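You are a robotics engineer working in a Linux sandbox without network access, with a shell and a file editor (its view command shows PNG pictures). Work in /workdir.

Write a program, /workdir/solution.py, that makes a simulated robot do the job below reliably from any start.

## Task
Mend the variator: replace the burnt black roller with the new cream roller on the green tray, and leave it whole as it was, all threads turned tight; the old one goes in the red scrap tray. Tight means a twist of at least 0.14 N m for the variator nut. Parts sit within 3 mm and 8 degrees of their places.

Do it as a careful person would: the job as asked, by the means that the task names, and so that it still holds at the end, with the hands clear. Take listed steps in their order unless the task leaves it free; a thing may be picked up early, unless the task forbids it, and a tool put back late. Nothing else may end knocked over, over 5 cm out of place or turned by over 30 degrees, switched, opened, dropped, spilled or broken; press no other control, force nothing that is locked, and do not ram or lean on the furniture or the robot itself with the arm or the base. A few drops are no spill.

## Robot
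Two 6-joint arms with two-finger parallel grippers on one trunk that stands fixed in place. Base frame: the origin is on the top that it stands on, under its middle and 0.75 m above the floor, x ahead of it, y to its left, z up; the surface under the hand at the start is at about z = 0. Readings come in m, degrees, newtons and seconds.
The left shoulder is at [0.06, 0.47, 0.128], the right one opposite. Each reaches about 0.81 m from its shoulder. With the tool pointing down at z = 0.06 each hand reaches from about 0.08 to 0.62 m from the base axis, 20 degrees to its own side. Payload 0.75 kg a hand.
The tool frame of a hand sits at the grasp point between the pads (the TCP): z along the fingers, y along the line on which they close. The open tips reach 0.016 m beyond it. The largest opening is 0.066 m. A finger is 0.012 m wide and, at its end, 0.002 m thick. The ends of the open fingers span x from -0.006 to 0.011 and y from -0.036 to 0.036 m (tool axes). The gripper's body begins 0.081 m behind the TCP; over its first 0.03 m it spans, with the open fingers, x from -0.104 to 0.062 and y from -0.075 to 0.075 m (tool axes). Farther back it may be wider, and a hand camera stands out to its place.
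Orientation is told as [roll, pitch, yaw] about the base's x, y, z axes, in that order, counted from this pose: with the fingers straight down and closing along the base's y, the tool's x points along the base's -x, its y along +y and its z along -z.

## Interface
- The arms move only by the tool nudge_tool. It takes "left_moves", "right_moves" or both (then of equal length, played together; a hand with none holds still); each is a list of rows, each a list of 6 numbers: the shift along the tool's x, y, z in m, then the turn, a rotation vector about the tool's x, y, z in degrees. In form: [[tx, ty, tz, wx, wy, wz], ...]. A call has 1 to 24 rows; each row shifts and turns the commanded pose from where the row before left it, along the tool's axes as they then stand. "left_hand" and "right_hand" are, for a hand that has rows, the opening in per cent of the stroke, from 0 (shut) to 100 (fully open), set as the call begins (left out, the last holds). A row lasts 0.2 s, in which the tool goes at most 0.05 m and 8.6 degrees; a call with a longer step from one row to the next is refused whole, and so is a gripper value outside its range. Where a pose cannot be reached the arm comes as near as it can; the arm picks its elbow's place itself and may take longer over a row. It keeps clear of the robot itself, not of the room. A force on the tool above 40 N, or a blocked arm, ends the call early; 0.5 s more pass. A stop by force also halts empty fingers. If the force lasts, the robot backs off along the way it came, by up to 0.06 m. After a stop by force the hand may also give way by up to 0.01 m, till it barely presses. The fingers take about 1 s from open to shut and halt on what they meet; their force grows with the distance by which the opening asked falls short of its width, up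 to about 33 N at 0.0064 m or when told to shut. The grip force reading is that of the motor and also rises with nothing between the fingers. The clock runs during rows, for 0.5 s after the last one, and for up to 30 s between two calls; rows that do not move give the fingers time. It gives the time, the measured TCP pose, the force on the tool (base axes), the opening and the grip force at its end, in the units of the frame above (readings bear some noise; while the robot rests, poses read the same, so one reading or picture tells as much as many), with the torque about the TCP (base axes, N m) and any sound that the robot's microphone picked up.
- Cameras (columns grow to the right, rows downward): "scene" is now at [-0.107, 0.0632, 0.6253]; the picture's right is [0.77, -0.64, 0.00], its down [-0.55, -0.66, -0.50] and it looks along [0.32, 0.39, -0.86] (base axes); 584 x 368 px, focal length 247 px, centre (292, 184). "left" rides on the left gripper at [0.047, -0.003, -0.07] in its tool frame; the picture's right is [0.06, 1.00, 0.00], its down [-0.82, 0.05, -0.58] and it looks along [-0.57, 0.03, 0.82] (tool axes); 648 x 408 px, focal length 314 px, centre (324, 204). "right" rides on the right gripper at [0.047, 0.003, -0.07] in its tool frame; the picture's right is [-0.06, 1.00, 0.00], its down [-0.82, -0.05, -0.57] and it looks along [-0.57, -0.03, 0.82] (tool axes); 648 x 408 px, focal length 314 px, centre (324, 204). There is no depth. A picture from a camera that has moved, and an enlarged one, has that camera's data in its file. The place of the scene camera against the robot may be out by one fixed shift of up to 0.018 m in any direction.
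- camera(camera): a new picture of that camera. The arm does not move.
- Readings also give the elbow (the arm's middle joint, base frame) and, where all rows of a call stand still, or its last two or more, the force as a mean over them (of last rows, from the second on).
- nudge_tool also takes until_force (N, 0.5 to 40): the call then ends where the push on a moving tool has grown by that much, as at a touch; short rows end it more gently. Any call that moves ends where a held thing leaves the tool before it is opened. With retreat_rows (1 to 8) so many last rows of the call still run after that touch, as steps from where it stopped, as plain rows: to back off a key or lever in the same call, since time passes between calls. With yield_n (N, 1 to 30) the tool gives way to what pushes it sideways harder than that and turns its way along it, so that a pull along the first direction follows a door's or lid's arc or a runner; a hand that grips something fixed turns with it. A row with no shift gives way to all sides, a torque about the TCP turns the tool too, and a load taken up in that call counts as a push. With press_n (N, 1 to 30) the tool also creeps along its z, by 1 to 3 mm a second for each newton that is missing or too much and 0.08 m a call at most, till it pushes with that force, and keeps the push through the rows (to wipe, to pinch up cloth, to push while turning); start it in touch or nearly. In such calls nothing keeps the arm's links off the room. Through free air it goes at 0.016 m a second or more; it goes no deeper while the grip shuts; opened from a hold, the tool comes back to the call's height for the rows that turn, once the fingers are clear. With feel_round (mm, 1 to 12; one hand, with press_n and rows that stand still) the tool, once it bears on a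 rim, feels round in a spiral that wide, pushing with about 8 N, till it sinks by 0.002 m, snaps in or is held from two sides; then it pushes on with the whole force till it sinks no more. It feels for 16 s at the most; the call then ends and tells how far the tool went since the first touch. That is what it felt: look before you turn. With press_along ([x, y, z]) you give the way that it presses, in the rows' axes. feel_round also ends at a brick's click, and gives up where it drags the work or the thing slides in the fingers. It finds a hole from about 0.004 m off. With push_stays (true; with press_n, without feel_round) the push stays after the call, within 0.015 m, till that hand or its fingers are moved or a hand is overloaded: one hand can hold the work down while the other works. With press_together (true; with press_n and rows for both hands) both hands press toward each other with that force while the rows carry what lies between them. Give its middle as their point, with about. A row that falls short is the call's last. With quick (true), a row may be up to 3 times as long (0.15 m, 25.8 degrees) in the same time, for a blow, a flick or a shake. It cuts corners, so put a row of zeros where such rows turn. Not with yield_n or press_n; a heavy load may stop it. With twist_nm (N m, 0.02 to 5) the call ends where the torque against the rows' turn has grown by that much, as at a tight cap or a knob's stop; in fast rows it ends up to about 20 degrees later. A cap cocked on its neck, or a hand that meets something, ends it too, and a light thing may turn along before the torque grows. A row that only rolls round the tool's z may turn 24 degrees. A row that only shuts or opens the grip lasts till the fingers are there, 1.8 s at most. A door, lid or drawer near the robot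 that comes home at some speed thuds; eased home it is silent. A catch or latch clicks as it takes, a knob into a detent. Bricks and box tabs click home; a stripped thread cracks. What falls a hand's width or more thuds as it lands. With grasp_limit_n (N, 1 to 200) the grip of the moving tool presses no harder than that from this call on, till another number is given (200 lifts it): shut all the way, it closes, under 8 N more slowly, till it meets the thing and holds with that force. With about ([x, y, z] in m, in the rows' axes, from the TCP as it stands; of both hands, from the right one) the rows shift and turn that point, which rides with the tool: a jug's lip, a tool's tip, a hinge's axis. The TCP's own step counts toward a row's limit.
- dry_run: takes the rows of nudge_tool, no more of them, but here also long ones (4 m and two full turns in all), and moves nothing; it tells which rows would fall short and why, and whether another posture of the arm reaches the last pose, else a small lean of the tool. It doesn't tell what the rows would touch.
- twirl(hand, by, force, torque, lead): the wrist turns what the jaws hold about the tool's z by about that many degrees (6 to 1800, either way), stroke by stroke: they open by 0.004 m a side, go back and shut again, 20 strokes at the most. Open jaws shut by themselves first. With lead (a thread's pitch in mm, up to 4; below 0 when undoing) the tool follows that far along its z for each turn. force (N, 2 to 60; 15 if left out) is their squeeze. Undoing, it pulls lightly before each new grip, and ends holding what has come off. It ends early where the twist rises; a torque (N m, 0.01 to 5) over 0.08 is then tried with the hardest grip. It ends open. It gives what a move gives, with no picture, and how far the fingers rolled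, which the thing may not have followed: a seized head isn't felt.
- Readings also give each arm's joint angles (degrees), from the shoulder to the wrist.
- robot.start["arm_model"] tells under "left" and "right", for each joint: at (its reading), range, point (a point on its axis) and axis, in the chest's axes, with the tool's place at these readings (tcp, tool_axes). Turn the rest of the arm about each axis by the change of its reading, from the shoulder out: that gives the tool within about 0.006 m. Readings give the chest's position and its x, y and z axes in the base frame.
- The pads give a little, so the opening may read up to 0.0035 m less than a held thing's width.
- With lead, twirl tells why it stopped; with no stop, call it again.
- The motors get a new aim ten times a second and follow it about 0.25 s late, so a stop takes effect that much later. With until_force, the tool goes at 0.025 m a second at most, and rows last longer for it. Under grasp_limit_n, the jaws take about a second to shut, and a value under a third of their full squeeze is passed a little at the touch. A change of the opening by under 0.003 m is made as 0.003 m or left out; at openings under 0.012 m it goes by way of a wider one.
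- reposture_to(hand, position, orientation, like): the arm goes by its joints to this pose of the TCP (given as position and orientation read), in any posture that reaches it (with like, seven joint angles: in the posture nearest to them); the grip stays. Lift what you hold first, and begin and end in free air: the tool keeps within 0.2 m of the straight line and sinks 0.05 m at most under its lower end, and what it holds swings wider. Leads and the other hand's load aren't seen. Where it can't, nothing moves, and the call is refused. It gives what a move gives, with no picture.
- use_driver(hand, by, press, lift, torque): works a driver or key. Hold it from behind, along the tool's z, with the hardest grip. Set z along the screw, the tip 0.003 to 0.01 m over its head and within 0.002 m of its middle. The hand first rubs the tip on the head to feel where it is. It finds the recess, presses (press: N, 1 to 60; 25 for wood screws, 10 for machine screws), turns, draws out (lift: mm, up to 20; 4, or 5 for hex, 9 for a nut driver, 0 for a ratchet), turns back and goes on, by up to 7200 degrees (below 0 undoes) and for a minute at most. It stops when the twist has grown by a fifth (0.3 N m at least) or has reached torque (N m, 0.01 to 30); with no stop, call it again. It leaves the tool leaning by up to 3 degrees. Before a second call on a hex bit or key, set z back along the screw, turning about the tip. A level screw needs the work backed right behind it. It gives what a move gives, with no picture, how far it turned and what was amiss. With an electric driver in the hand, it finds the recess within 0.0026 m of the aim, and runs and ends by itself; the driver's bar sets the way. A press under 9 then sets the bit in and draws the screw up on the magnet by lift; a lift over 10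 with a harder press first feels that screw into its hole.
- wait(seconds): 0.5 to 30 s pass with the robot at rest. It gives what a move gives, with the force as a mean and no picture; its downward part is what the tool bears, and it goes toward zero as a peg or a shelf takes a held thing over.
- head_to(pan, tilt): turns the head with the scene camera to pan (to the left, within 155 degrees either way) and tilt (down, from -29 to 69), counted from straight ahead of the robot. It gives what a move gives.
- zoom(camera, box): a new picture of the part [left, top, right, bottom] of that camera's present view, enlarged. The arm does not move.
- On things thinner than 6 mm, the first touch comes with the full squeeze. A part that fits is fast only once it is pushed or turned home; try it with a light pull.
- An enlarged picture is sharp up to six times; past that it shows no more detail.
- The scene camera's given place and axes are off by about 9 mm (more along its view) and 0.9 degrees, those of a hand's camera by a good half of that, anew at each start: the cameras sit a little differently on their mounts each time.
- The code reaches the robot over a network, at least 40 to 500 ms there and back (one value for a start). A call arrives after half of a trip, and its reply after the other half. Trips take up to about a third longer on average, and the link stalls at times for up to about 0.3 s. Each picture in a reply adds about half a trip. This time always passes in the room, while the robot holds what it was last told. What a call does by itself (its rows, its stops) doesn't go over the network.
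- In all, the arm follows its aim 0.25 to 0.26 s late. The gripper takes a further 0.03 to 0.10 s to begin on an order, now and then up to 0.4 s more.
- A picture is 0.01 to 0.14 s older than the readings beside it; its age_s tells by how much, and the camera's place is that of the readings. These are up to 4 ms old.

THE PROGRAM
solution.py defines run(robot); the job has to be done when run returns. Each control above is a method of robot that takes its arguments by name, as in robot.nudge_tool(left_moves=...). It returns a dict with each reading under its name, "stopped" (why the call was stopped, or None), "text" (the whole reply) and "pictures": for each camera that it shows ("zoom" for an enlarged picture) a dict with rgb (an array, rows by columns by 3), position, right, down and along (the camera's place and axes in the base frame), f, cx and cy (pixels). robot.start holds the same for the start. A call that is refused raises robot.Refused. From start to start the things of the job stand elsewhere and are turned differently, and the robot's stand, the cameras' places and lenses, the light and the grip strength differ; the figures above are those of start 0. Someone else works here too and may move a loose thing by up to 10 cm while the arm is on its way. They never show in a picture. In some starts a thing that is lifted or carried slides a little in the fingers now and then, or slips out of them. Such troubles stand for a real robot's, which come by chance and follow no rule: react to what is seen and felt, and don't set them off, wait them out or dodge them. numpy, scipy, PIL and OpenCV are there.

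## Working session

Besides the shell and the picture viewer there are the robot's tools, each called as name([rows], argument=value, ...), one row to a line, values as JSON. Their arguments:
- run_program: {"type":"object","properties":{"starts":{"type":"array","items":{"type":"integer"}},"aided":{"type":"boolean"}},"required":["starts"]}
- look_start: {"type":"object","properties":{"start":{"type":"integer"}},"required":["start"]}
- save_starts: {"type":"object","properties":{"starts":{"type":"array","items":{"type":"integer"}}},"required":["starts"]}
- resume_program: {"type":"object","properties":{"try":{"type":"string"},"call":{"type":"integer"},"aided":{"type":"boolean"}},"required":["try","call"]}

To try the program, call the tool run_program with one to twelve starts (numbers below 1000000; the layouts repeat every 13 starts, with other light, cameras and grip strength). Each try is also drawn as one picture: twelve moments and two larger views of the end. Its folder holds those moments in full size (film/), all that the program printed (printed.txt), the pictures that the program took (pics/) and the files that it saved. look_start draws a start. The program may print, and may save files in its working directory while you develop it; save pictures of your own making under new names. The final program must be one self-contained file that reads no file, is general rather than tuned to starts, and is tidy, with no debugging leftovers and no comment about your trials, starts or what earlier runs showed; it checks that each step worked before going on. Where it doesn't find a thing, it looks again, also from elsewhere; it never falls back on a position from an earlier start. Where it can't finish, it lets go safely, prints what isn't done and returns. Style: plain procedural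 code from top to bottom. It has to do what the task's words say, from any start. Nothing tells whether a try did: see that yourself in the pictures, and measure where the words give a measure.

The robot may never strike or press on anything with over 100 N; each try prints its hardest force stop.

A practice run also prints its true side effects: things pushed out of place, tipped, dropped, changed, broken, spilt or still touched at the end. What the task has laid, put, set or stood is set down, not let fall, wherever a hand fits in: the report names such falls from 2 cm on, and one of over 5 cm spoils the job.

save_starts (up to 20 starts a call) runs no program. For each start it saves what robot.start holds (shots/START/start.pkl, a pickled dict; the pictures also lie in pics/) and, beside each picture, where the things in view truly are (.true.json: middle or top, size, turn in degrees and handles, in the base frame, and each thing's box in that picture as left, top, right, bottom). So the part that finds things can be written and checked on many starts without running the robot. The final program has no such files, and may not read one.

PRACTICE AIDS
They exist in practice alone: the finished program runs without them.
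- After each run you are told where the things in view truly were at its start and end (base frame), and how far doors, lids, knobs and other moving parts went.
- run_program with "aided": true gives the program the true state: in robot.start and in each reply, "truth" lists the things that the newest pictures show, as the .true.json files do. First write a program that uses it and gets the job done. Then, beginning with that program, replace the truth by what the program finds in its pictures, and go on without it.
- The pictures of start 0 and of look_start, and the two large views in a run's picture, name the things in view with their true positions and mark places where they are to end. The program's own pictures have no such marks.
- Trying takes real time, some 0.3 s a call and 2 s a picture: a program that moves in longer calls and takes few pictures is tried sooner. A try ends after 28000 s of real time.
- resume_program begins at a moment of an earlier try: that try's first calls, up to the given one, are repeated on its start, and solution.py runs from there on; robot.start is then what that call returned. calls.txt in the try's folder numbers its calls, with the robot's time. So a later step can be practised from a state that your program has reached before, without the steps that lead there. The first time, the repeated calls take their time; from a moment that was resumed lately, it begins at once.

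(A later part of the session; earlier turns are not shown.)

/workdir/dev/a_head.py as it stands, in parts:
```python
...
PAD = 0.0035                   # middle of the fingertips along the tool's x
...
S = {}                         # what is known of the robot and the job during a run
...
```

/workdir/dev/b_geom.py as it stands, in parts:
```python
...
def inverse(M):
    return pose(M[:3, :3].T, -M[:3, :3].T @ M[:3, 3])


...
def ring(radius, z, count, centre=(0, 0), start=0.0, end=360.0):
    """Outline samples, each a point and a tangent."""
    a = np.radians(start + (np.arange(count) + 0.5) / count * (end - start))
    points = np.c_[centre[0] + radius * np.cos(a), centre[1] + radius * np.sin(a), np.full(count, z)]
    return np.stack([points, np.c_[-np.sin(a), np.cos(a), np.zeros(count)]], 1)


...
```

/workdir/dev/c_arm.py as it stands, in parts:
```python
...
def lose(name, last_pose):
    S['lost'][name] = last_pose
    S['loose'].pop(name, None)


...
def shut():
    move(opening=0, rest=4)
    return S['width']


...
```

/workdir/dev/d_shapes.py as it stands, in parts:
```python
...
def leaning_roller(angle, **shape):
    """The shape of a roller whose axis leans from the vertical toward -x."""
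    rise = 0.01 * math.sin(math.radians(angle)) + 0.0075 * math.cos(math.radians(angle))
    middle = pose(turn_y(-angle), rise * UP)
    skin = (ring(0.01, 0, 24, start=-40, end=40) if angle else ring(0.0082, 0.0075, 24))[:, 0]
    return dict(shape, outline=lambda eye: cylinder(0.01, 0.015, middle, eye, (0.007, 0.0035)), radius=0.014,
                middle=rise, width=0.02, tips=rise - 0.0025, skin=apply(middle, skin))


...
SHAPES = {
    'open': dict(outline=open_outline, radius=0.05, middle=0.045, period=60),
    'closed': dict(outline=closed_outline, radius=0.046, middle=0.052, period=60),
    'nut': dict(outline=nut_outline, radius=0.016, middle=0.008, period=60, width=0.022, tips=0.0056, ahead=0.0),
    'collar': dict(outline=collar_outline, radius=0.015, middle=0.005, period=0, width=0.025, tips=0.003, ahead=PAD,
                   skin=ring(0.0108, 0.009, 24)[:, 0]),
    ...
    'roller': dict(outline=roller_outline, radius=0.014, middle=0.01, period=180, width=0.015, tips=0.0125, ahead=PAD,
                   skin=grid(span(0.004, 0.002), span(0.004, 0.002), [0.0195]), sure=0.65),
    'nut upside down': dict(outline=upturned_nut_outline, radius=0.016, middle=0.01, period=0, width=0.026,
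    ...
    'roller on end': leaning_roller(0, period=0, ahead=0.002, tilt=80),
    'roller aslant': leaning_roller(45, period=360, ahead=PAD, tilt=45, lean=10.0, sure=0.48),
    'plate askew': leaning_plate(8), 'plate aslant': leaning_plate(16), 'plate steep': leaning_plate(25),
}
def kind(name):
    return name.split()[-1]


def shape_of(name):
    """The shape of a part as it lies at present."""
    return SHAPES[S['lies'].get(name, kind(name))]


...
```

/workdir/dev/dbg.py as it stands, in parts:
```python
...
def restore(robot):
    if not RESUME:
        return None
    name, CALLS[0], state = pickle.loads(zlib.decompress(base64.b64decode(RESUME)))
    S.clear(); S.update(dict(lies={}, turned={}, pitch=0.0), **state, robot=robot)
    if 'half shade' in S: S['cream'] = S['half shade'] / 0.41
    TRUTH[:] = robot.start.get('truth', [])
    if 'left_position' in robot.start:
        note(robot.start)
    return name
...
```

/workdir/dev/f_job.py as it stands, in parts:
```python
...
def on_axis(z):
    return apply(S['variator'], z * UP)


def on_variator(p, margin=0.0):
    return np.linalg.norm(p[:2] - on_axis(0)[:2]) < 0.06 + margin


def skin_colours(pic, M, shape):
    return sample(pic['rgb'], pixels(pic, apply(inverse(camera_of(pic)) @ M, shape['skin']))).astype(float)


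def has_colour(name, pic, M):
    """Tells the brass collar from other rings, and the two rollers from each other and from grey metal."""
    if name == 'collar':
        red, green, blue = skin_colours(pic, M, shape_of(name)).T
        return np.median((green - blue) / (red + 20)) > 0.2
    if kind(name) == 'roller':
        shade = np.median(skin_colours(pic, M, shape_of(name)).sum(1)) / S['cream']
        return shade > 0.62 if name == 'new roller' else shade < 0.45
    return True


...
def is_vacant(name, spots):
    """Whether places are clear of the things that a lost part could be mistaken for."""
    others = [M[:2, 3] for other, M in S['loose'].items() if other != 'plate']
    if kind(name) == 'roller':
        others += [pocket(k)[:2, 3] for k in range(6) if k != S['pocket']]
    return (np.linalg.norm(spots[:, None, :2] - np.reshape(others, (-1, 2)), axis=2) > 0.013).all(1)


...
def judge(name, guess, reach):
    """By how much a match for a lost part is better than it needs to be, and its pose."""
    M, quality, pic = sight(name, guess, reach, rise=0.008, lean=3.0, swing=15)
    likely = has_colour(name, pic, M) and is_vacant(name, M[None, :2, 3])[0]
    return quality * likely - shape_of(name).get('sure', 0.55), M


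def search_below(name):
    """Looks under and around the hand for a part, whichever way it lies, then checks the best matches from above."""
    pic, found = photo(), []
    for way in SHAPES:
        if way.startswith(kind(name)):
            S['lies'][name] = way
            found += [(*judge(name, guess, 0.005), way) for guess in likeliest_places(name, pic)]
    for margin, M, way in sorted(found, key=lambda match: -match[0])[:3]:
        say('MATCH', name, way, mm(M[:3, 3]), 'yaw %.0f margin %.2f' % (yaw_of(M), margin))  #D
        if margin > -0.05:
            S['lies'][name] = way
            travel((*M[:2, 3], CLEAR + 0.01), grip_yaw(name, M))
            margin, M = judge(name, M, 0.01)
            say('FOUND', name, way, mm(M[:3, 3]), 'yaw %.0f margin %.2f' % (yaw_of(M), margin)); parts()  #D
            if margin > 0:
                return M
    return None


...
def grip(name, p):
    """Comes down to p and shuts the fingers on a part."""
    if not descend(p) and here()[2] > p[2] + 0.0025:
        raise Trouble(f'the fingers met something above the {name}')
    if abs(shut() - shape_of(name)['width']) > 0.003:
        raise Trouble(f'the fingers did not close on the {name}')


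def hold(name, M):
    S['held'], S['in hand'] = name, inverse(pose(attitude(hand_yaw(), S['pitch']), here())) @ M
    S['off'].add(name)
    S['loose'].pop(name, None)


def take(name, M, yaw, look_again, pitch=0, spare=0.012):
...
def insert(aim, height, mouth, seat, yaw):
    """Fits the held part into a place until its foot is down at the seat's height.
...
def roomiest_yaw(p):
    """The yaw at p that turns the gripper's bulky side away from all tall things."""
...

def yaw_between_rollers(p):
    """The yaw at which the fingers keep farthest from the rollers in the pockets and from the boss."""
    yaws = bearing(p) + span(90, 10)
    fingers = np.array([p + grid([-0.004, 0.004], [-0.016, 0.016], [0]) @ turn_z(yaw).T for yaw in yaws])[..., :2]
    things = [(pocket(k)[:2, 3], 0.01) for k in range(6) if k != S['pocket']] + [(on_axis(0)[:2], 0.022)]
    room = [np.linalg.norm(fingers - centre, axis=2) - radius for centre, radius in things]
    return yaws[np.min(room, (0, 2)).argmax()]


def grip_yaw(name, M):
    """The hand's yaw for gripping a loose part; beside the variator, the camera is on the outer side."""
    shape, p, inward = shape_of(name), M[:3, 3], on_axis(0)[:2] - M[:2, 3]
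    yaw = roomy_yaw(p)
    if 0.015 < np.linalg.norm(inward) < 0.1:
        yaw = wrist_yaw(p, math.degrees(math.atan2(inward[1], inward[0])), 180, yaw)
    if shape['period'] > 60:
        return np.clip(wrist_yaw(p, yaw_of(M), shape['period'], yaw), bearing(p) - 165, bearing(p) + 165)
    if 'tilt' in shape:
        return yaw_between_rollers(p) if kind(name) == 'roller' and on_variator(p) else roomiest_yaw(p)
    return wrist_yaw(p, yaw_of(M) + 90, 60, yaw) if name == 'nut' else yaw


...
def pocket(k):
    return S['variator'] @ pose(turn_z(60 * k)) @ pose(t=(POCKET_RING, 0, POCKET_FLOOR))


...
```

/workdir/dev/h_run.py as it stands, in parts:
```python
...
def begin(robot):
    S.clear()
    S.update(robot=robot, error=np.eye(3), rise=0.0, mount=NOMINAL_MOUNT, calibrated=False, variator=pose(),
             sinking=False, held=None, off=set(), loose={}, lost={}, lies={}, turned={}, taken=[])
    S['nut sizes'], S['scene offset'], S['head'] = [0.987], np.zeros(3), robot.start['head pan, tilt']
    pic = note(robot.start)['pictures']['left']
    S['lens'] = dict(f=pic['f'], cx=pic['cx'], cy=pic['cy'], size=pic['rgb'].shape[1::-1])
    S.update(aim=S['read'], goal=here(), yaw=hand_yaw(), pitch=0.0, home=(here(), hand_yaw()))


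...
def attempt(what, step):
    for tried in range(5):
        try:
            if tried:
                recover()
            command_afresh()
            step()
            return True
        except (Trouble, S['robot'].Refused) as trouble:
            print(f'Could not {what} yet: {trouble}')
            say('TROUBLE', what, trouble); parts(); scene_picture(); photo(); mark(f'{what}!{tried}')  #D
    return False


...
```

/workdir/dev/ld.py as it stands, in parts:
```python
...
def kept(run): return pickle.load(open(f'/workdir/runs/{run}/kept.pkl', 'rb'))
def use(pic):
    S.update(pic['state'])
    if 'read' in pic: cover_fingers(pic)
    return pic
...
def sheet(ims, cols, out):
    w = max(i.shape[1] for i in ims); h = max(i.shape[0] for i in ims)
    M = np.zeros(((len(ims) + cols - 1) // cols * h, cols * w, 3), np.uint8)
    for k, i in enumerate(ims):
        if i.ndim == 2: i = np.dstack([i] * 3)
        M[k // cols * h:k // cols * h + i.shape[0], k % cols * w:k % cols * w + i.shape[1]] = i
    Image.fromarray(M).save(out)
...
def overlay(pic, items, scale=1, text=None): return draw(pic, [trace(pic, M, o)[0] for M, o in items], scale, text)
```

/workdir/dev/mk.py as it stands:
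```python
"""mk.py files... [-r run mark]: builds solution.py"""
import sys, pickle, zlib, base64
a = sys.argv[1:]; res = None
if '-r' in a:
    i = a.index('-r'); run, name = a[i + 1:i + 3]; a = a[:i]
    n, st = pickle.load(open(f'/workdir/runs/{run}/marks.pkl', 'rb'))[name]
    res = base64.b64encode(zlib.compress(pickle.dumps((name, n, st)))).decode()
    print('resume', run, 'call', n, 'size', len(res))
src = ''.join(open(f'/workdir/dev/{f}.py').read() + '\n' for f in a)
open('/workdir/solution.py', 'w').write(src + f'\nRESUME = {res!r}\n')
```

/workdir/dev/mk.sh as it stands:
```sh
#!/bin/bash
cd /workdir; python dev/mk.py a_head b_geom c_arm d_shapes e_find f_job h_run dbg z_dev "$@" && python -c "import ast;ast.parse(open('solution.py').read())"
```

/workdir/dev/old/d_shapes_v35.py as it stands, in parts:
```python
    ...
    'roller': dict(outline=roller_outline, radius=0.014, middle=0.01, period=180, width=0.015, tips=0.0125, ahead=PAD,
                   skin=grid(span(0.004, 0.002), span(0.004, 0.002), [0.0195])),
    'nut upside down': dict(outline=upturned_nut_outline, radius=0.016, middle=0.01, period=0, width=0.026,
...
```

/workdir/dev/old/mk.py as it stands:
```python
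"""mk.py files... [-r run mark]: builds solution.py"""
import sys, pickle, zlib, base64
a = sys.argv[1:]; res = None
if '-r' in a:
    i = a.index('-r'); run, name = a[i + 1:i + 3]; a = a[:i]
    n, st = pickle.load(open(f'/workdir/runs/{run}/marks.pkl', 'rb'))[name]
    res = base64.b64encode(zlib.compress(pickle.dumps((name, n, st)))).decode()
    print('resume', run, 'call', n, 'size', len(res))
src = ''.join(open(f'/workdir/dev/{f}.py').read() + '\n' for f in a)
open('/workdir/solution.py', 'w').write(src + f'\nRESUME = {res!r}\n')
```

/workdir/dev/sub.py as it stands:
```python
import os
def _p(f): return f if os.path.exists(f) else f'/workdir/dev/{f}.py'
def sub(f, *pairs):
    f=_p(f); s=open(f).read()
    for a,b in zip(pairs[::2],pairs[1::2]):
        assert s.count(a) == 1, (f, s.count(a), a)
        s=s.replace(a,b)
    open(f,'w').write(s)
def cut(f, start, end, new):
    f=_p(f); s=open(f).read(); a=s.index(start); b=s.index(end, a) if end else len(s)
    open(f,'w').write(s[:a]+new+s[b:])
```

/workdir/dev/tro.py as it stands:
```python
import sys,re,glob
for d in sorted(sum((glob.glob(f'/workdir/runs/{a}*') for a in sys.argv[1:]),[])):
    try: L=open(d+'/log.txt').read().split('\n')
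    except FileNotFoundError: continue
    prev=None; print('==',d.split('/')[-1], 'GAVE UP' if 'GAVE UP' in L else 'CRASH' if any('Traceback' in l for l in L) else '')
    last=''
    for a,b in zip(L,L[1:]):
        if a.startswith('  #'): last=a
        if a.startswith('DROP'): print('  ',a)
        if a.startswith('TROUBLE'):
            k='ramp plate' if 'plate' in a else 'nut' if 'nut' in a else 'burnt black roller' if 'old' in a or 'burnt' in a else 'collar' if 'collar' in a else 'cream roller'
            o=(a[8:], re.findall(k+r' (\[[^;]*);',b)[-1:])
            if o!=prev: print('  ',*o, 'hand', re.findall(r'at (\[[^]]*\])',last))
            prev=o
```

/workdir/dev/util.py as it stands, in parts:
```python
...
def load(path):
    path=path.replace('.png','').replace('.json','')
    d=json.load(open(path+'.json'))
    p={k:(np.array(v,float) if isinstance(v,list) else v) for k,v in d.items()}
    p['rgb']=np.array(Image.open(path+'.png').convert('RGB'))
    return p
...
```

```bash
cd /workdir; grep -n "PIC" runs/038_start59/log.txt | grep "#26[5-9]\|#27[0-9]\|#28[0-3]"; grep -v "PIC\|CANDID" runs/038_start61/log.txt | grep -A32 -m1 "TROUBLE" | cut -c1-200; grep -A8 -m1 "TROUBLE" runs/038_start61/log.txt | grep PIC
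```

```text
439:  PIC 81 #265
446:  PIC 82 #268
453:  PIC 83 #272
458:  PIC 84 #276
461:  PIC 85 #278
468:  PIC 86 #282
469:  PIC 87 #283
TROUBLE fit the new roller the new roller slipped out of the fingers
   TRUTH pulley [283.0, 322.0, 45.0] -55.0 0; cream roller [304.0, 293.0, 40.0] -55.0 89; cream roller [298.0, 355.0, 40.0] 65.0 89; cream roller [263.0, 351.0, 40.0] 125.0 89; cream roller [248.0, 31
MARK fit the new roller!0 232
  #233 t=293.6 at [277.6, 300.1, 70.9] slack [-0.8, -0.9, 1.4] yaw 60.9/0.1 lean 0.1 F [0.4, -0.2, 4.6] Tz 0.0 w 0.008 0.1
  #234 t=297.1 at [274.5, 302.1, 131.0] slack [2.3, -2.9, 10.0] yaw 60.9/0.1 lean 1.6 F [-0.5, -0.2, -2.7] Tz -0.02 w 0.008 0.0
  #235 t=299.5 at [273.8, 301.8, 132.8] slack [3.0, -2.6, 8.2] yaw -98.2/0.2 lean 1.7 F [-1.2, 0.0, -2.2] Tz -0.01 w 0.008 0.1
  #236 t=300.9 at [274.8, 299.3, 170.2] slack [1.4, -2.7, 9.8] yaw -128.7/0.3 lean 1.5 F [-0.1, 1.1, -2.9] Tz 0.0 w 0.066 0.1
  FIT new roller [273.8, 299.5, 35.8] off [1.0, 2.2, 2.8] yaw 61.7 lean 1.4 q 0.43
  FIT new roller [317.8, 289.3, 42.2] off [-3.0, 2.0, 9.2] yaw 32.3 lean 2.4 q 0.33
  FIT new roller [330.0, 304.3, 38.8] off [1.2, 5.0, 5.8] yaw 121.5 lean 1.4 q 0.46
  FIT new roller [272.9, 294.8, 25.7] off [0.1, -2.5, -7.3] yaw 0.0 lean 0.5 q 0.24
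  FIT new roller [209.5, 251.5, -3.4] off [-1.3, -1.8, -3.4] yaw -0.0 lean 0.8 q 0.24
  FIT new roller [326.1, 186.0, 5.2] off [5.3, -5.3, 5.2] yaw -0.0 lean 0.5 q 0.20
  FIT new roller [275.0, 298.8, 33.3] off [-1.8, 3.5, 0.3] yaw -34.6 lean 14.4 q 0.57
  FIT new roller [193.1, 247.2, -4.4] off [-1.7, -6.1, -4.4] yaw 152.6 lean 4.6 q 0.29
  FIT new roller [338.6, 296.2, 5.9] off [-2.2, 2.9, 5.9] yaw 119.7 lean 0.8 q 0.32
MATCH new roller roller [274.0, 299.4, 35.8] yaw 62 margin -0.22
MATCH new roller roller on end [272.9, 294.8, 25.7] yaw 0 margin -0.31
MATCH new roller roller aslant [276.7, 296.3, 32.9] yaw -35 margin -0.48
  #247 t=310.7 at [274.1, 298.6, 172.9] slack [2.1, -2.0, 7.1] yaw 21.3/-0.6 lean 1.4 F [-2.2, 1.0, -1.1] Tz 0.04 w 0.066 0.0
  #248 t=312.2 at [274.2, 298.2, 173.1] slack [2.0, -1.6, 6.9] yaw 51.3/-0.3 lean 1.4 F [-0.2, 0.6, 0.3] Tz 0.0 w 0.066 0.0
  FIT new roller [273.8, 300.1, 35.2] off [-0.4, -0.1, 2.2] yaw 61.1 lean 0.5 q 0.42
  FIT new roller [317.4, 375.5, 4.6] off [-2.8, -4.7, 4.6] yaw 62.1 lean 0.5 q 0.44
  FIT new roller [378.0, 317.8, -7.4] off [3.8, 1.6, -7.4] yaw 162.4 lean 1.6 q 0.32
  FIT new roller [275.1, 301.7, 23.0] off [0.9, 3.5, -10.0] yaw 0.0 lean 2.2 q 0.24
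  FIT new roller [291.8, 365.9, 42.6] off [-0.4, -0.3, 9.6] yaw -0.0 lean 2.2 q 0.21
  FIT new roller [299.8, 384.2, 4.0] off [-0.4, -2.0, 4.0] yaw 0.0 lean 1.4 q 0.21
  FIT new roller [276.2, 297.4, 31.5] off [-0.0, 1.2, -1.5] yaw -33.1 lean 3.4 q 0.40
  FIT new roller [270.7, 381.8, 6.6] off [-3.5, -2.4, 6.6] yaw -47.3 lean 7.1 q 0.30
  FIT new roller [318.6, 380.3, -4.1] off [2.4, 0.1, -4.1] yaw -122.5 lean 13.2 q 0.74
MATCH new roller roller aslant [318.9, 383.1, -4.5] yaw -122 margin 0.14
  #259 t=321.8 at [275.0, 297.7, 174.0] slack [1.2, -1.1, 6.0] yaw -112.7/0.5 lean 1.0 F [0.6, -0.9, 0.4] Tz -0.04 w 0.066 0.0
  #260 t=323.2 at [317.7, 383.6, 144.3] slack [1.2, -0.5, 0.7] yaw -122.5/0.1 lean 0.3 F [1.3, 0.3, 2.8] Tz 0.01 w 0.066 0.0
  PIC 40 #231
  PIC 41 #232
```

```bash
cd /workdir; python - <<'E'
exec(open('/workdir/dev/ld.py').read())
S['nut sizes']=[0.987]
ims=[]
for run,ks in (('038_start59',(82,84,85)),('038_start61',(43,49,53,59,61))):
    K=kept(run); F=pickle.load(open(f'/workdir/runs/{run}/fits.pkl','rb'))
    for k in ks:
        p=use(K[k]); fs=[f for f in F if f['pic']==k]
        ims.append(overlay(p,[(f['M'],SHAPES[f['way']]['outline'](inverse(f['M'])[:3,3])) for f in fs],0.65,'%d %s'%(k,[(f['way'],round(f['q'],2)) for f in fs])))
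sheet(ims,3,'/tmp/s.png')
E
```

```text
(no output)
```

View /tmp/s.png

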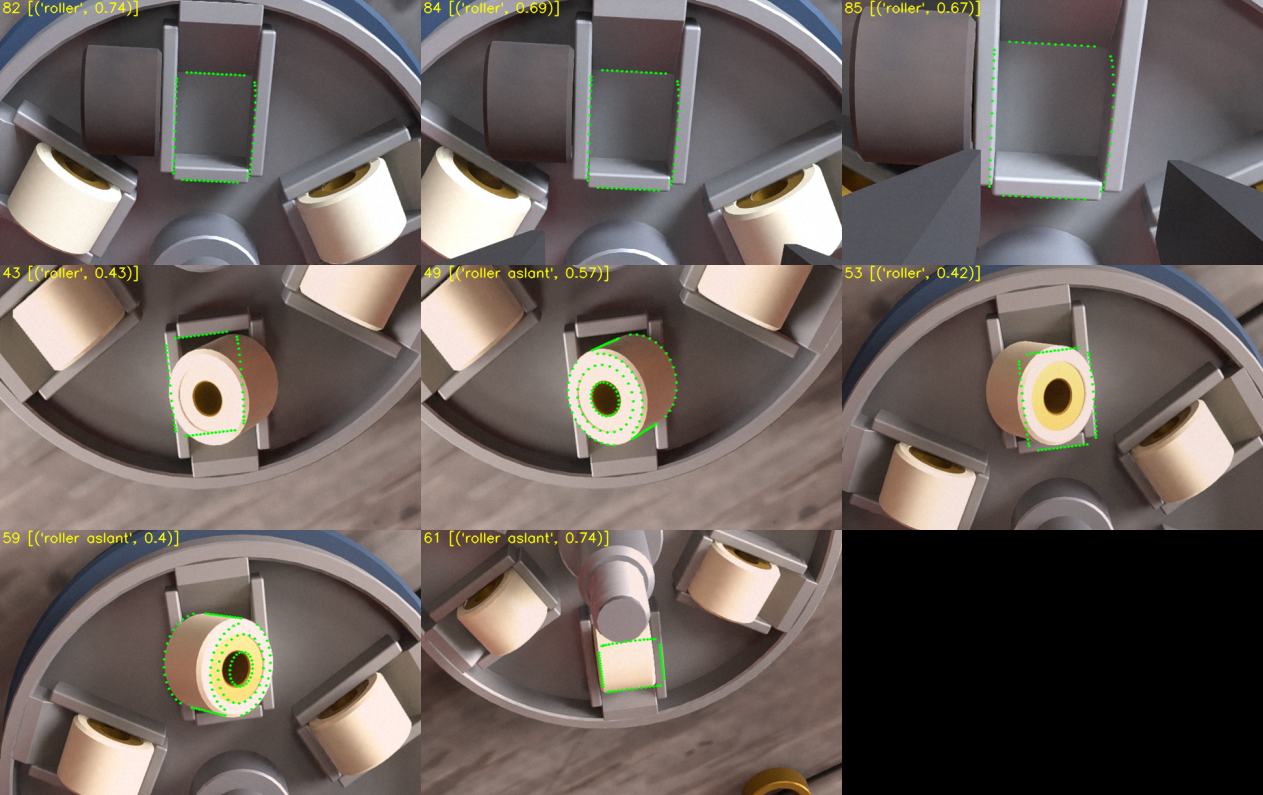

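```bash
cd /workdir; python dev/tro.py 01 02 030 031 032 033 034 | grep -B1 "slipped" | grep -v "^--" | cut -c1-190; ls runs | wc -l
```

```text
== 019_start7 GAVE UP
   take off the collar the collar slipped out of the fingers ['[296.0, 467.0, 5.0] -57.0 0'] hand ['[302.3, 469.2, 50.0]']
   put on the ramp plate the plate sits badly in the fingers ['[137.0, 189.0, 7.0] -130.0 0'] hand ['[136.9, 182.8, 34.4]']
   put on the ramp plate the plate slipped out of the fingers ['[137.0, 189.0, 7.0] -130.0 0'] hand ['[136.3, 184.8, 30.8]']
== 025_start7 CRASH
   put on the ramp plate the plate slipped out of the fingers ['[300.0, 348.0, 75.0] -83.0 14'] hand ['[304.4, 343.9, 98.2]']
== 026_start7 
   put on the ramp plate the plate slipped out of the fingers ['[300.0, 346.0, 57.0] -80.0 0'] hand ['[303.6, 343.3, 97.9]']
   DROP nut [237.7, 194.8, 109.6] axis [316.7, 288.8, 0.0]
   take off the nut the nut slipped out of the fingers ['[235.0, 193.0, 7.0] -27.0 0'] hand ['[239.1, 192.0, 60.1]']
   DROP plate [260.4, 289.6, 108.2] axis [316.9, 288.7, 0.0]
   take off the ramp plate the plate slipped out of the fingers ['[211.0, 291.0, 29.0] -78.0 25'] hand ['[177.0, 287.5, 130.0]']
   DROP nut [305.1, 313.3, 85.4] axis [305.2, 313.2, 0.0]
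   take off the nut the nut slipped out of the fingers ['[305.0, 311.0, 91.0] 162.0 0'] hand ['[303.3, 315.6, 114.5]']
   DROP plate [250.8, 303.5, 109.3] axis [303.5, 313.6, 0.0]
   take off the ramp plate the plate slipped out of the fingers ['[200.0, 299.0, 28.0] -86.0 24'] hand ['[85.6, 276.6, 131.7]']
   DROP nut [180.9, 230.8, 110.3] axis [293.3, 283.0, 0.0]
   take off the nut the nut slipped out of the fingers ['[173.0, 229.0, 7.0] -41.0 0'] hand ['[176.7, 234.4, 61.1]']
   DROP plate [266.4, 282.0, 108.7] axis [293.4, 283.3, 0.0]
   take off the ramp plate the plate slipped out of the fingers ['[161.0, 279.0, 15.0] -110.0 8'] hand ['[84.2, 274.3, 131.5]']
   DROP old roller [350.9, 145.3, 103.4] axis [293.7, 283.5, 0.0]
   put the burnt roller in the scrap tray the old roller slipped out of the fingers ['[362.0, 41.0, 8.0] 21.0 180'] hand ['[348.2, 141.6, 69.5]']
   DROP nut [122.0, 162.1, 88.7] axis [157.8, 279.6, 0.0]
   take off the nut the nut slipped out of the fingers ['[120.0, 154.0, 7.0] -40.0 0'] hand ['[119.9, 161.4, 59.7]']
   DROP plate [196.1, 317.9, 111.6] axis [158.8, 280.4, 0.0]
   take off the ramp plate the plate slipped out of the fingers ['[232.0, 349.0, 29.0] -85.0 25'] hand ['[251.9, 377.2, 131.5]']
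   DROP nut [168.2, 266.6, 108.0] axis [251.6, 335.6, 0.0]
   take off the nut the nut slipped out of the fingers ['[156.0, 289.0, 7.0] 32.0 0'] hand ['[159.1, 254.9, 130.9]']
   DROP plate [247.7, 337.7, 105.9] axis [252.2, 335.7, 0.0]
   take off the ramp plate the plate slipped out of the fingers ['[253.0, 335.0, 57.0] -37.0 0'] hand ['[105.2, 200.9, 130.6]']
   take off the ramp plate the plate slipped out of the fingers ['[253.0, 335.0, 57.0] -41.0 0'] hand ['[251.7, 335.5, 113.5]']
   DROP old roller [347.0, 179.9, 102.7] axis [252.0, 336.4, 0.0]
   put the burnt roller in the scrap tray the old roller slipped out of the fingers ['[348.0, 176.0, 14.0] -15.0 90'] hand ['[344.4, 179.1, 131.5]']
   DROP new roller [247.8, 297.4, 102.3] axis [251.6, 335.9, 0.0]
   fit the new roller the new roller slipped out of the fingers ['[323.0, 243.0, 10.0] 141.0 90'] hand ['[245.5, 304.9, 83.0]']
   DROP plate [148.4, 233.6, 109.8] axis [251.8, 336.0, 0.0]
   put on the ramp plate the plate slipped out of the fingers ['[150.0, 245.0, 15.0] -57.0 8'] hand ['[248.4, 337.1, 131.2]']
   DROP nut [168.6, 196.2, 107.1] axis [219.5, 305.0, 0.0]
   take off the nut the nut slipped out of the fingers ['[141.0, 186.0, 7.0] 22.0 0'] hand ['[171.2, 189.4, 59.8]']
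   DROP plate [230.5, 327.7, 110.8] axis [220.3, 305.3, 0.0]
   take off the ramp plate the plate slipped out of the fingers ['[260.0, 409.0, 28.0] -47.0 24'] hand ['[282.0, 425.6, 130.4]']
   DROP nut [140.2, 270.3, 110.9] axis [264.2, 288.6, 0.0]
   take off the nut the nut slipped out of the fingers ['[142.0, 280.0, 7.0] -41.0 0'] hand ['[138.8, 271.4, 61.8]']
   DROP plate [197.3, 244.0, 108.7] axis [264.3, 288.4, 0.0]
   take off the ramp plate the plate slipped out of the fingers ['[183.0, 238.0, 30.0] -97.0 26'] hand ['[105.9, 181.0, 130.7]']
   DROP nut [285.4, 224.1, 108.7] axis [301.5, 344.6, 0.0]
   take off the nut the nut slipped out of the fingers ['[285.0, 229.0, 7.0] -18.0 0'] hand ['[287.7, 218.7, 58.6]']
   DROP plate [277.9, 333.0, 108.7] axis [301.5, 343.8, 0.0]
   take off the ramp plate the plate slipped out of the fingers ['[194.0, 305.0, 14.0] -89.0 8'] hand ['[175.9, 287.5, 131.0]']
   DROP old roller [355.2, 147.0, 103.0] axis [301.6, 342.4, 0.0]
   put the burnt roller in the scrap tray the old roller slipped out of the fingers ['[354.0, 171.0, 12.0] -1.0 0'] hand ['[349.9, 143.4, 68.2]']
== 029_start25 GAVE UP
   take off the ramp plate the plate slipped out of the fingers ['[253.0, 420.0, 14.0] -29.0 8'] hand ['[248.0, 393.6, 129.8]']
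   put on the ramp plate the plate is not where it was ['[125.0, 239.0, 7.0] -110.0 0'] hand ['[164.9, 305.5, 74.1]']
   screw on the nut the nut slipped out of the fingers ['[214.0, 229.0, 7.0] -35.0 0'] hand ['[214.7, 222.1, 119.6]']
== 029_start31 GAVE UP
   take off the nut the nut slipped out of the fingers ['[83.0, 255.0, 7.0] -95.0 180'] hand ['[100.7, 270.8, 131.3]']
   put the burnt roller in the scrap tray the red tray is not where it was ['[330.0, 155.0, 44.0] -1.0 91'] hand ['[328.4, 156.2, 61.7]']
   put the burnt roller in the scrap tray the old roller slipped out of the fingers ['[293.0, 399.0, 10.0] 171.0 90'] hand ['[269.8, 363.7, 62.2]']
== 034_start41 
   screw on the nut the nut slipped out of the fingers ['[207.0, 263.0, 7.0] 26.0 0'] hand ['[215.4, 254.6, 86.4]']
== 034_start42 
   put on the ramp plate the plate slipped out of the fingers ['[242.0, 366.0, 7.0] -64.0 0'] hand ['[217.4, 339.2, 96.6]']
== 034_start44 GAVE UP
   put on the ramp plate the plate slipped out of the fingers ['[236.0, 424.0, 14.0] -51.0 8'] hand ['[219.8, 309.8, 126.3]']
102
```

```bash
cd /workdir; sed -n 405,448p runs/038_start59/log.txt | cut -c1-160
```

```text
MATCH old roller roller [282.6, 308.4, 29.5] yaw 35 margin -0.09
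  #251 t=307.2 at [276.0, 327.4, 144.0] slack [-0.1, -0.8, 1.0] yaw 26.4/-0.3 lean 0.4 F [0.7, -0.2, 1.6] Tz 0.04 w 0.066 0.0
  #252 t=308.7 at [267.7, 326.3, 170.8] slack [0.2, -1.6, 9.2] yaw 55.1/-0.4 lean 1.5 F [0.5, 0.0, -1.8] Tz -0.05 w 0.066 0.1
  PIC 71 #253
  CANDIDATE roller [275.7, 324.3, 33.0] 24 0.48
  PIC 72 #254
  FIT old roller [274.9, 325.8, 33.6] off [-0.8, 1.5, 0.6] yaw 34.9 lean 1.9 q 0.72
  CANDIDATE roller [305.7, 412.3, 0.0] 0 0.47
  PIC 73 #255
  FIT old roller [305.3, 415.5, -6.7] off [-0.4, 3.2, -6.7] yaw 4.3 lean 0.0 q 0.31
  CANDIDATE roller [277.7, 306.3, 33.0] 36 0.47
  PIC 74 #256
  FIT old roller [282.1, 309.2, 30.4] off [4.4, 2.9, -2.6] yaw 34.9 lean 0.0 q 0.81
  CANDIDATE roller on end [275.7, 324.3, 33.0] 0 0.26
  PIC 75 #257
  FIT old roller [275.2, 325.5, 32.4] off [-0.5, 1.2, -0.6] yaw 0.0 lean 2.8 q 0.22
  CANDIDATE roller on end [345.7, 382.3, 0.0] 0 0.24
  PIC 76 #258
  FIT old roller [351.2, 385.3, 2.8] off [5.5, 3.0, 2.8] yaw 0.0 lean 1.4 q 0.24
  CANDIDATE roller on end [275.7, 306.3, 33.0] 0 0.24
  PIC 77 #259
  FIT old roller [278.2, 308.8, 22.2] off [2.5, 2.5, -10.8] yaw -0.0 lean 2.3 q 0.26
  CANDIDATE roller aslant [307.7, 402.3, 0.0] 298 0.44
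  PIC 78 #260
  FIT old roller [306.6, 404.2, 1.1] off [-1.1, 1.9, 1.1] yaw -61.6 lean 8.9 q 0.29
  CANDIDATE roller aslant [345.7, 380.3, 0.0] 211 0.41
  PIC 79 #261
  FIT old roller [349.2, 384.4, -9.7] off [3.5, 4.1, -9.7] yaw -148.9 lean 3.3 q 0.38
  CANDIDATE roller aslant [273.7, 326.3, 33.0] 211 0.32
  PIC 80 #262
  FIT old roller [275.7, 325.8, 22.5] off [2.0, -0.5, -10.5] yaw -148.8 lean 6.6 q 0.37
MATCH old roller roller [282.1, 309.2, 30.4] yaw 35 margin 0.16
  #263 t=318.1 at [266.9, 326.2, 174.1] slack [1.0, -1.5, 5.9] yaw -114.2/0.4 lean 1.4 F [1.9, -0.6, -0.1] Tz 0.0 w 0.066 0.1
  #264 t=319.6 at [283.4, 310.5, 145.6] slack [-1.3, -1.3, -0.6] yaw -145.1/0.5 lean 0.4 F [0.0, 1.2, 1.5] Tz 0.01 w 0.066 0.0
  PIC 81 #265
  FIT old roller [282.6, 308.4, 34.3] off [0.5, -0.8, 3.9] yaw 34.5 lean 0.1 q 0.64
FOUND old roller roller [282.6, 308.4, 34.3] yaw 35 margin -0.01
   TRUTH pulley [300.0, 346.0, 45.0] -86.0 0; cream roller [303.0, 311.0, 40.0] -86.0 89; cream roller [332.0, 331.0, 40.0] -26.0 89; cream roller [329.0, 366.0
MATCH old roller roller [275.1, 325.6, 33.6] yaw 35 margin 0.07
  #266 t=322.3 at [282.7, 310.0, 144.0] slack [-0.6, -0.8, 1.0] yaw 2.9/-0.1 lean 0.4 F [0.7, 0.0, 0.6] Tz 0.0 w 0.066 0.1
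  #267 t=323.9 at [276.4, 325.2, 142.2] slack [-1.3, 0.4, 2.8] yaw 34.9/-0.6 lean 0.9 F [3.0, -1.3, 0.3] Tz -0.01 w 0.066 0.1
  PIC 82 #268
  FIT old roller [274.0, 325.3, 33.3] off [-1.0, -0.3, -0.3] yaw 34.6 lean 0.8 q 0.74
FOUND old roller roller [274.1, 325.2, 33.3] yaw 35 margin 0.09
```

```bash
cd /workdir; python - <<'E'
import sys; sys.path.insert(0,'dev')
from sub import *
sub('d_shapes',", [0.0195]), sure=0.65),",", [0.0195])),",
"    'roller aslant': leaning_roller(45, period=360, ahead=PAD, tilt=45, lean=10.0, sure=0.48),\n",
"    'roller steep': leaning_roller(30, period=360, ahead=PAD, tilt=50, lean=10.0, sure=0.48),\n    'roller aslant': leaning_roller(45, period=360, ahead=PAD, tilt=45, lean=10.0, sure=0.48),\n",
"    skin = (ring(0.01, 0, 24, start=-40, end=40) if angle else ring(0.0082, 0.0075, 24))[:, 0]\n",
"    skin = np.r_[ring(0.0082, 0.0075, 24), ring(0.01, 0, 24 if angle else 0, start=-40, end=40)][:, 0]\n")
sub('f_job','''        shade = np.median(skin_colours(pic, M, shape_of(name)).sum(1)) / S['cream']
        return shade > 0.62 if name == 'new roller' else shade < 0.45
''','''        shades = skin_colours(pic, M, shape_of(name)).sum(1) / S['cream']
        return np.mean(shades > 0.62) > 0.4 if name == 'new roller' else np.mean(shades < 0.45) > 0.5
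''',
'''    others = [M[:2, 3] for other, M in S['loose'].items() if other != 'plate']
''','''    others = S['mistaken'] + [M[:2, 3] for other, M in S['loose'].items() if other != 'plate']
''',
'''    return quality * likely - shape_of(name).get('sure', 0.55), M
''','''    return quality * likely - shape_of(name).get('sure', 0.55), M


def rank(margin, M, way):
    """The empty pocket looks much like a roller, so a match there counts for little."""
    in_pocket = way == 'roller' and np.linalg.norm(M[:2, 3] - pocket(S['pocket'])[:2, 3]) < 0.012
    return min(margin, 0) if in_pocket else margin
''',
"key=lambda match: -match[0])[:3]:","key=lambda match: -rank(*match))[:3]:",
'''    if abs(shut() - shape_of(name)['width']) > 0.003:
''','''    if shut() < 0.005 and name in S['loose']:
        S['mistaken'].append(p[:2])
        lose(name, S['loose'][name])
    if abs(S['width'] - shape_of(name)['width']) > 0.003:
''',
'''    S['off'].add(name)
    S['loose'].pop(name, None)
''','''    S['off'].add(name)
    S['loose'].pop(name, None)
    S['mistaken'] = []
''',
'''def yaw_between_rollers(p):
    """The yaw at which the fingers keep farthest from the rollers in the pockets and from the boss."""
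''','''def yaw_on_variator(p):
    """The yaw at which the fingers keep farthest from the shaft and from the rollers in the pockets."""
''',
'''    things = [(pocket(k)[:2, 3], 0.01) for k in range(6) if k != S['pocket']] + [(on_axis(0)[:2], 0.022)]
''','''    things = [(on_axis(0)[:2], 0.022)]
    if 'plate' in S['off']:
        things += [(pocket(k)[:2, 3], 0.01) for k in range(6) if k != S['pocket']]
''',
"return yaw_between_rollers(p) if kind(name) == 'roller' and on_variator(p) else roomiest_yaw(p)","return yaw_on_variator(p) if on_variator(p) else roomiest_yaw(p)")
sub('h_run',"turned={}, taken=[])","turned={}, taken=[], mistaken=[], pocket=None)","for tried in range(5):","for tried in range(7):")
sub('dbg',"dict(lies={}, turned={}, pitch=0.0)","dict(lies={}, turned={}, pitch=0.0, mistaken=[], pocket=None)")
E
grep -n "def shut" -A3 dev/c_arm.py; dev/mk.sh -r 038_start57 'take off the nut!0'
```

```text
203:def shut():
204-    move(opening=0, rest=4)
205-    return S['width']
206-
resume 038_start57 call 103 size 187216
```

resume_program(try="038_start57", call=103, aided=true)

```text
start 57: the program ran to its end; ended at 870 s after 571 calls; force stops 0; side effects: none; picture: runs/039_start57/film.png
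truly, at the start (base frame, m): variator pulley on its stand middle [0.224, 0.309, 0.045], turned -53.0 degrees; cream roller middle [0.223, 0.099, 0.014], turned -163.0 degrees; ramp plate middle [0.224, 0.309, 0.057], turned -53.0 degrees; variator nut middle [0.224, 0.309, 0.08], turned -53.0 degrees; scrap top [0.334, 0.145, 0.004], turned -89.0 degrees; clutch pressure plate middle [0.49, -0.328, 0.017], turned -80.0 degrees; cardboard scrap middle [0.53, -0.541, 0.001], turned -90.0 degrees; blue flat screwdriver middle [0.545, -0.361, 0.009], turned 93.0 degrees; worn brake shoe middle [0.475, -0.31, 0.013], turned 38.0 degrees; emery stick middle [0.394, -0.27, 0.003], turned 8.0 degrees; gear lever middle [0.629, -0.365, 0.026], turned -88.0 degrees; primary gear middle [0.666, -0.446, 0.059], turned -12.0 degrees; green wire middle [0.461, 0.581, 0.078]; starter motor middle [0.661, -0.363, 0.036], turned -117.0 degrees; clutch plate middle [0.618, -0.29, 0.039], turned -72.0 degrees; float bowl middle [0.425, -0.187, 0.018], turned -120.0 degrees
truly, at the end (base frame, m): variator pulley on its stand middle [0.223, 0.309, 0.045], turned -53.0 degrees; cream roller middle [0.237, 0.342, 0.04], turned 66.0 degrees; ramp plate middle [0.223, 0.309, 0.057], turned -54.0 degrees; variator nut middle [0.223, 0.309, 0.08], turned -97.0 degrees; burnt black roller middle [0.324, 0.145, 0.014], turned -1.0 degrees; scrap top [0.334, 0.145, 0.004], turned -89.0 degrees; clutch pressure plate middle [0.49, -0.328, 0.017], turned -80.0 degrees; cardboard scrap middle [0.53, -0.541, 0.001], turned -90.0 degrees; blue flat screwdriver middle [0.545, -0.361, 0.009], turned 93.0 degrees; worn brake shoe middle [0.475, -0.31, 0.013], turned 38.0 degrees; emery stick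 middle [0.394, -0.27, 0.003], turned 8.0 degrees; gear lever middle [0.629, -0.365, 0.026], turned -88.0 degrees; primary gear middle [0.666, -0.446, 0.059], turned -12.0 degrees; green wire middle [0.461, 0.581, 0.078]; starter motor middle [0.661, -0.363, 0.036], turned -117.0 degrees; clutch plate middle [0.618, -0.29, 0.039], turned -72.0 degrees
truly, parts that move: choke lever turns from 0 (shut) to 45 (open) degrees: -0 at the start, -0 to -0 on the way, -0 at the end; fuel tap lever turns from 0 (shut) to 90 (open) degrees: 0 at the start, 0 to 0 on the way, 0 at the end
Could not take off the collar yet: the collar slipped out of the fingers
DONE
```

```bash
cd /workdir; python dev/tro.py 039; grep "FOUND\|MARK" runs/039_start57/log.txt | cut -c1-150; dev/mk.sh -r 038_start61 'fit the new roller!0'
```

```text
== 039_start57 
   take off the collar the collar slipped out of the fingers ['[224.0, 309.0, 69.0] -55.0 0'] hand ['[218.7, 307.3, 101.0]']
MARK take off the nut 104
FOUND nut nut upside down [187.6, 316.1, 55.1] yaw 0 margin 0.13
FOUND nut nut upside down [58.8, 181.5, -0.4] yaw -0 margin 0.07
FOUND nut nut on its side [50.3, 184.1, -2.9] yaw -2 margin 0.09
FOUND nut nut [37.9, 185.7, -2.0] yaw -2 margin 0.21
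MARK take off the collar 309
MARK take off the collar!0 325
FOUND collar collar [219.9, 305.3, 64.8] yaw -0 margin 0.17
MARK take off the ramp plate 363
MARK put the burnt roller in the scrap tray 389
MARK fit the new roller 427
MARK put on the ramp plate 470
MARK put on the collar 511
MARK screw on the nut 544
MARK check the scrap tray 665
MARK back off 671
resume 038_start61 call 232 size 138828
```

resume_program(try="038_start61", call=232, aided=true)

```text
start 61: the program ran to its end; ended at 670 s after 308 calls; force stops 0; side effects: none; picture: runs/040_start61/film.png
truly, at the start (base frame, m): variator pulley on its stand middle [0.283, 0.322, 0.045], turned -55.0 degrees; cream roller middle [0.231, 0.112, 0.014], turned -166.0 degrees; ramp plate middle [0.283, 0.322, 0.057], turned -55.0 degrees; variator nut middle [0.283, 0.322, 0.08], turned -55.0 degrees; scrap top [0.354, 0.161, 0.004], turned -90.0 degrees; clutch pressure plate middle [0.49, -0.328, 0.017], turned -80.0 degrees; cardboard scrap middle [0.53, -0.541, 0.001], turned -90.0 degrees; blue flat screwdriver middle [0.545, -0.361, 0.009], turned 93.0 degrees; worn brake shoe middle [0.475, -0.31, 0.013], turned 38.0 degrees; emery stick middle [0.394, -0.27, 0.003], turned 8.0 degrees; gear lever middle [0.629, -0.365, 0.026], turned -88.0 degrees; primary gear middle [0.666, -0.446, 0.059], turned -12.0 degrees; starter motor middle [0.661, -0.363, 0.036], turned -117.0 degrees; clutch plate middle [0.618, -0.29, 0.039], turned -72.0 degrees; float bowl middle [0.425, -0.187, 0.018], turned -120.0 degrees; finned cylinder middle [0.688, -0.445, 0.022], turned 105.0 degrees
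truly, at the end (base frame, m): variator pulley on its stand middle [0.283, 0.322, 0.045], turned -55.0 degrees; cream roller middle [0.304, 0.293, 0.04], turned -55.0 degrees; cream roller middle [0.319, 0.326, 0.04], turned 5.0 degrees; ramp plate middle [0.284, 0.323, 0.057], turned -54.0 degrees; spacer collar middle [0.283, 0.323, 0.069], turned -55.0 degrees; variator nut middle [0.283, 0.322, 0.08], turned 171.0 degrees; burnt black roller middle [0.348, 0.163, 0.014], turned 5.0 degrees; scrap top [0.354, 0.161, 0.004], turned -90.0 degrees; clutch pressure plate middle [0.49, -0.328, 0.017], turned -80.0 degrees; cardboard scrap middle [0.53, -0.541, 0.001], turned -90.0 degrees; blue flat screwdriver middle [0.545, -0.361, 0.009], turned 93.0 degrees; worn brake shoe middle [0.475, -0.31, 0.013], turned 38.0 degrees; emery stick middle [0.394, -0.27, 0.003], turned 8.0 degrees; gear lever middle [0.629, -0.365, 0.026], turned -88.0 degrees; primary gear middle [0.666, -0.446, 0.059], turned -12.0 degrees; starter motor middle [0.661, -0.363, 0.036], turned -117.0 degrees
truly, parts that move: choke lever turns from 0 (shut) to 45 (open) degrees: -0 at the start, -0 to -0 on the way, -0 at the end; fuel tap lever turns from 0 (shut) to 90 (open) degrees: 0 at the start, 0 to 0 on the way, 0 at the end
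DONE
```

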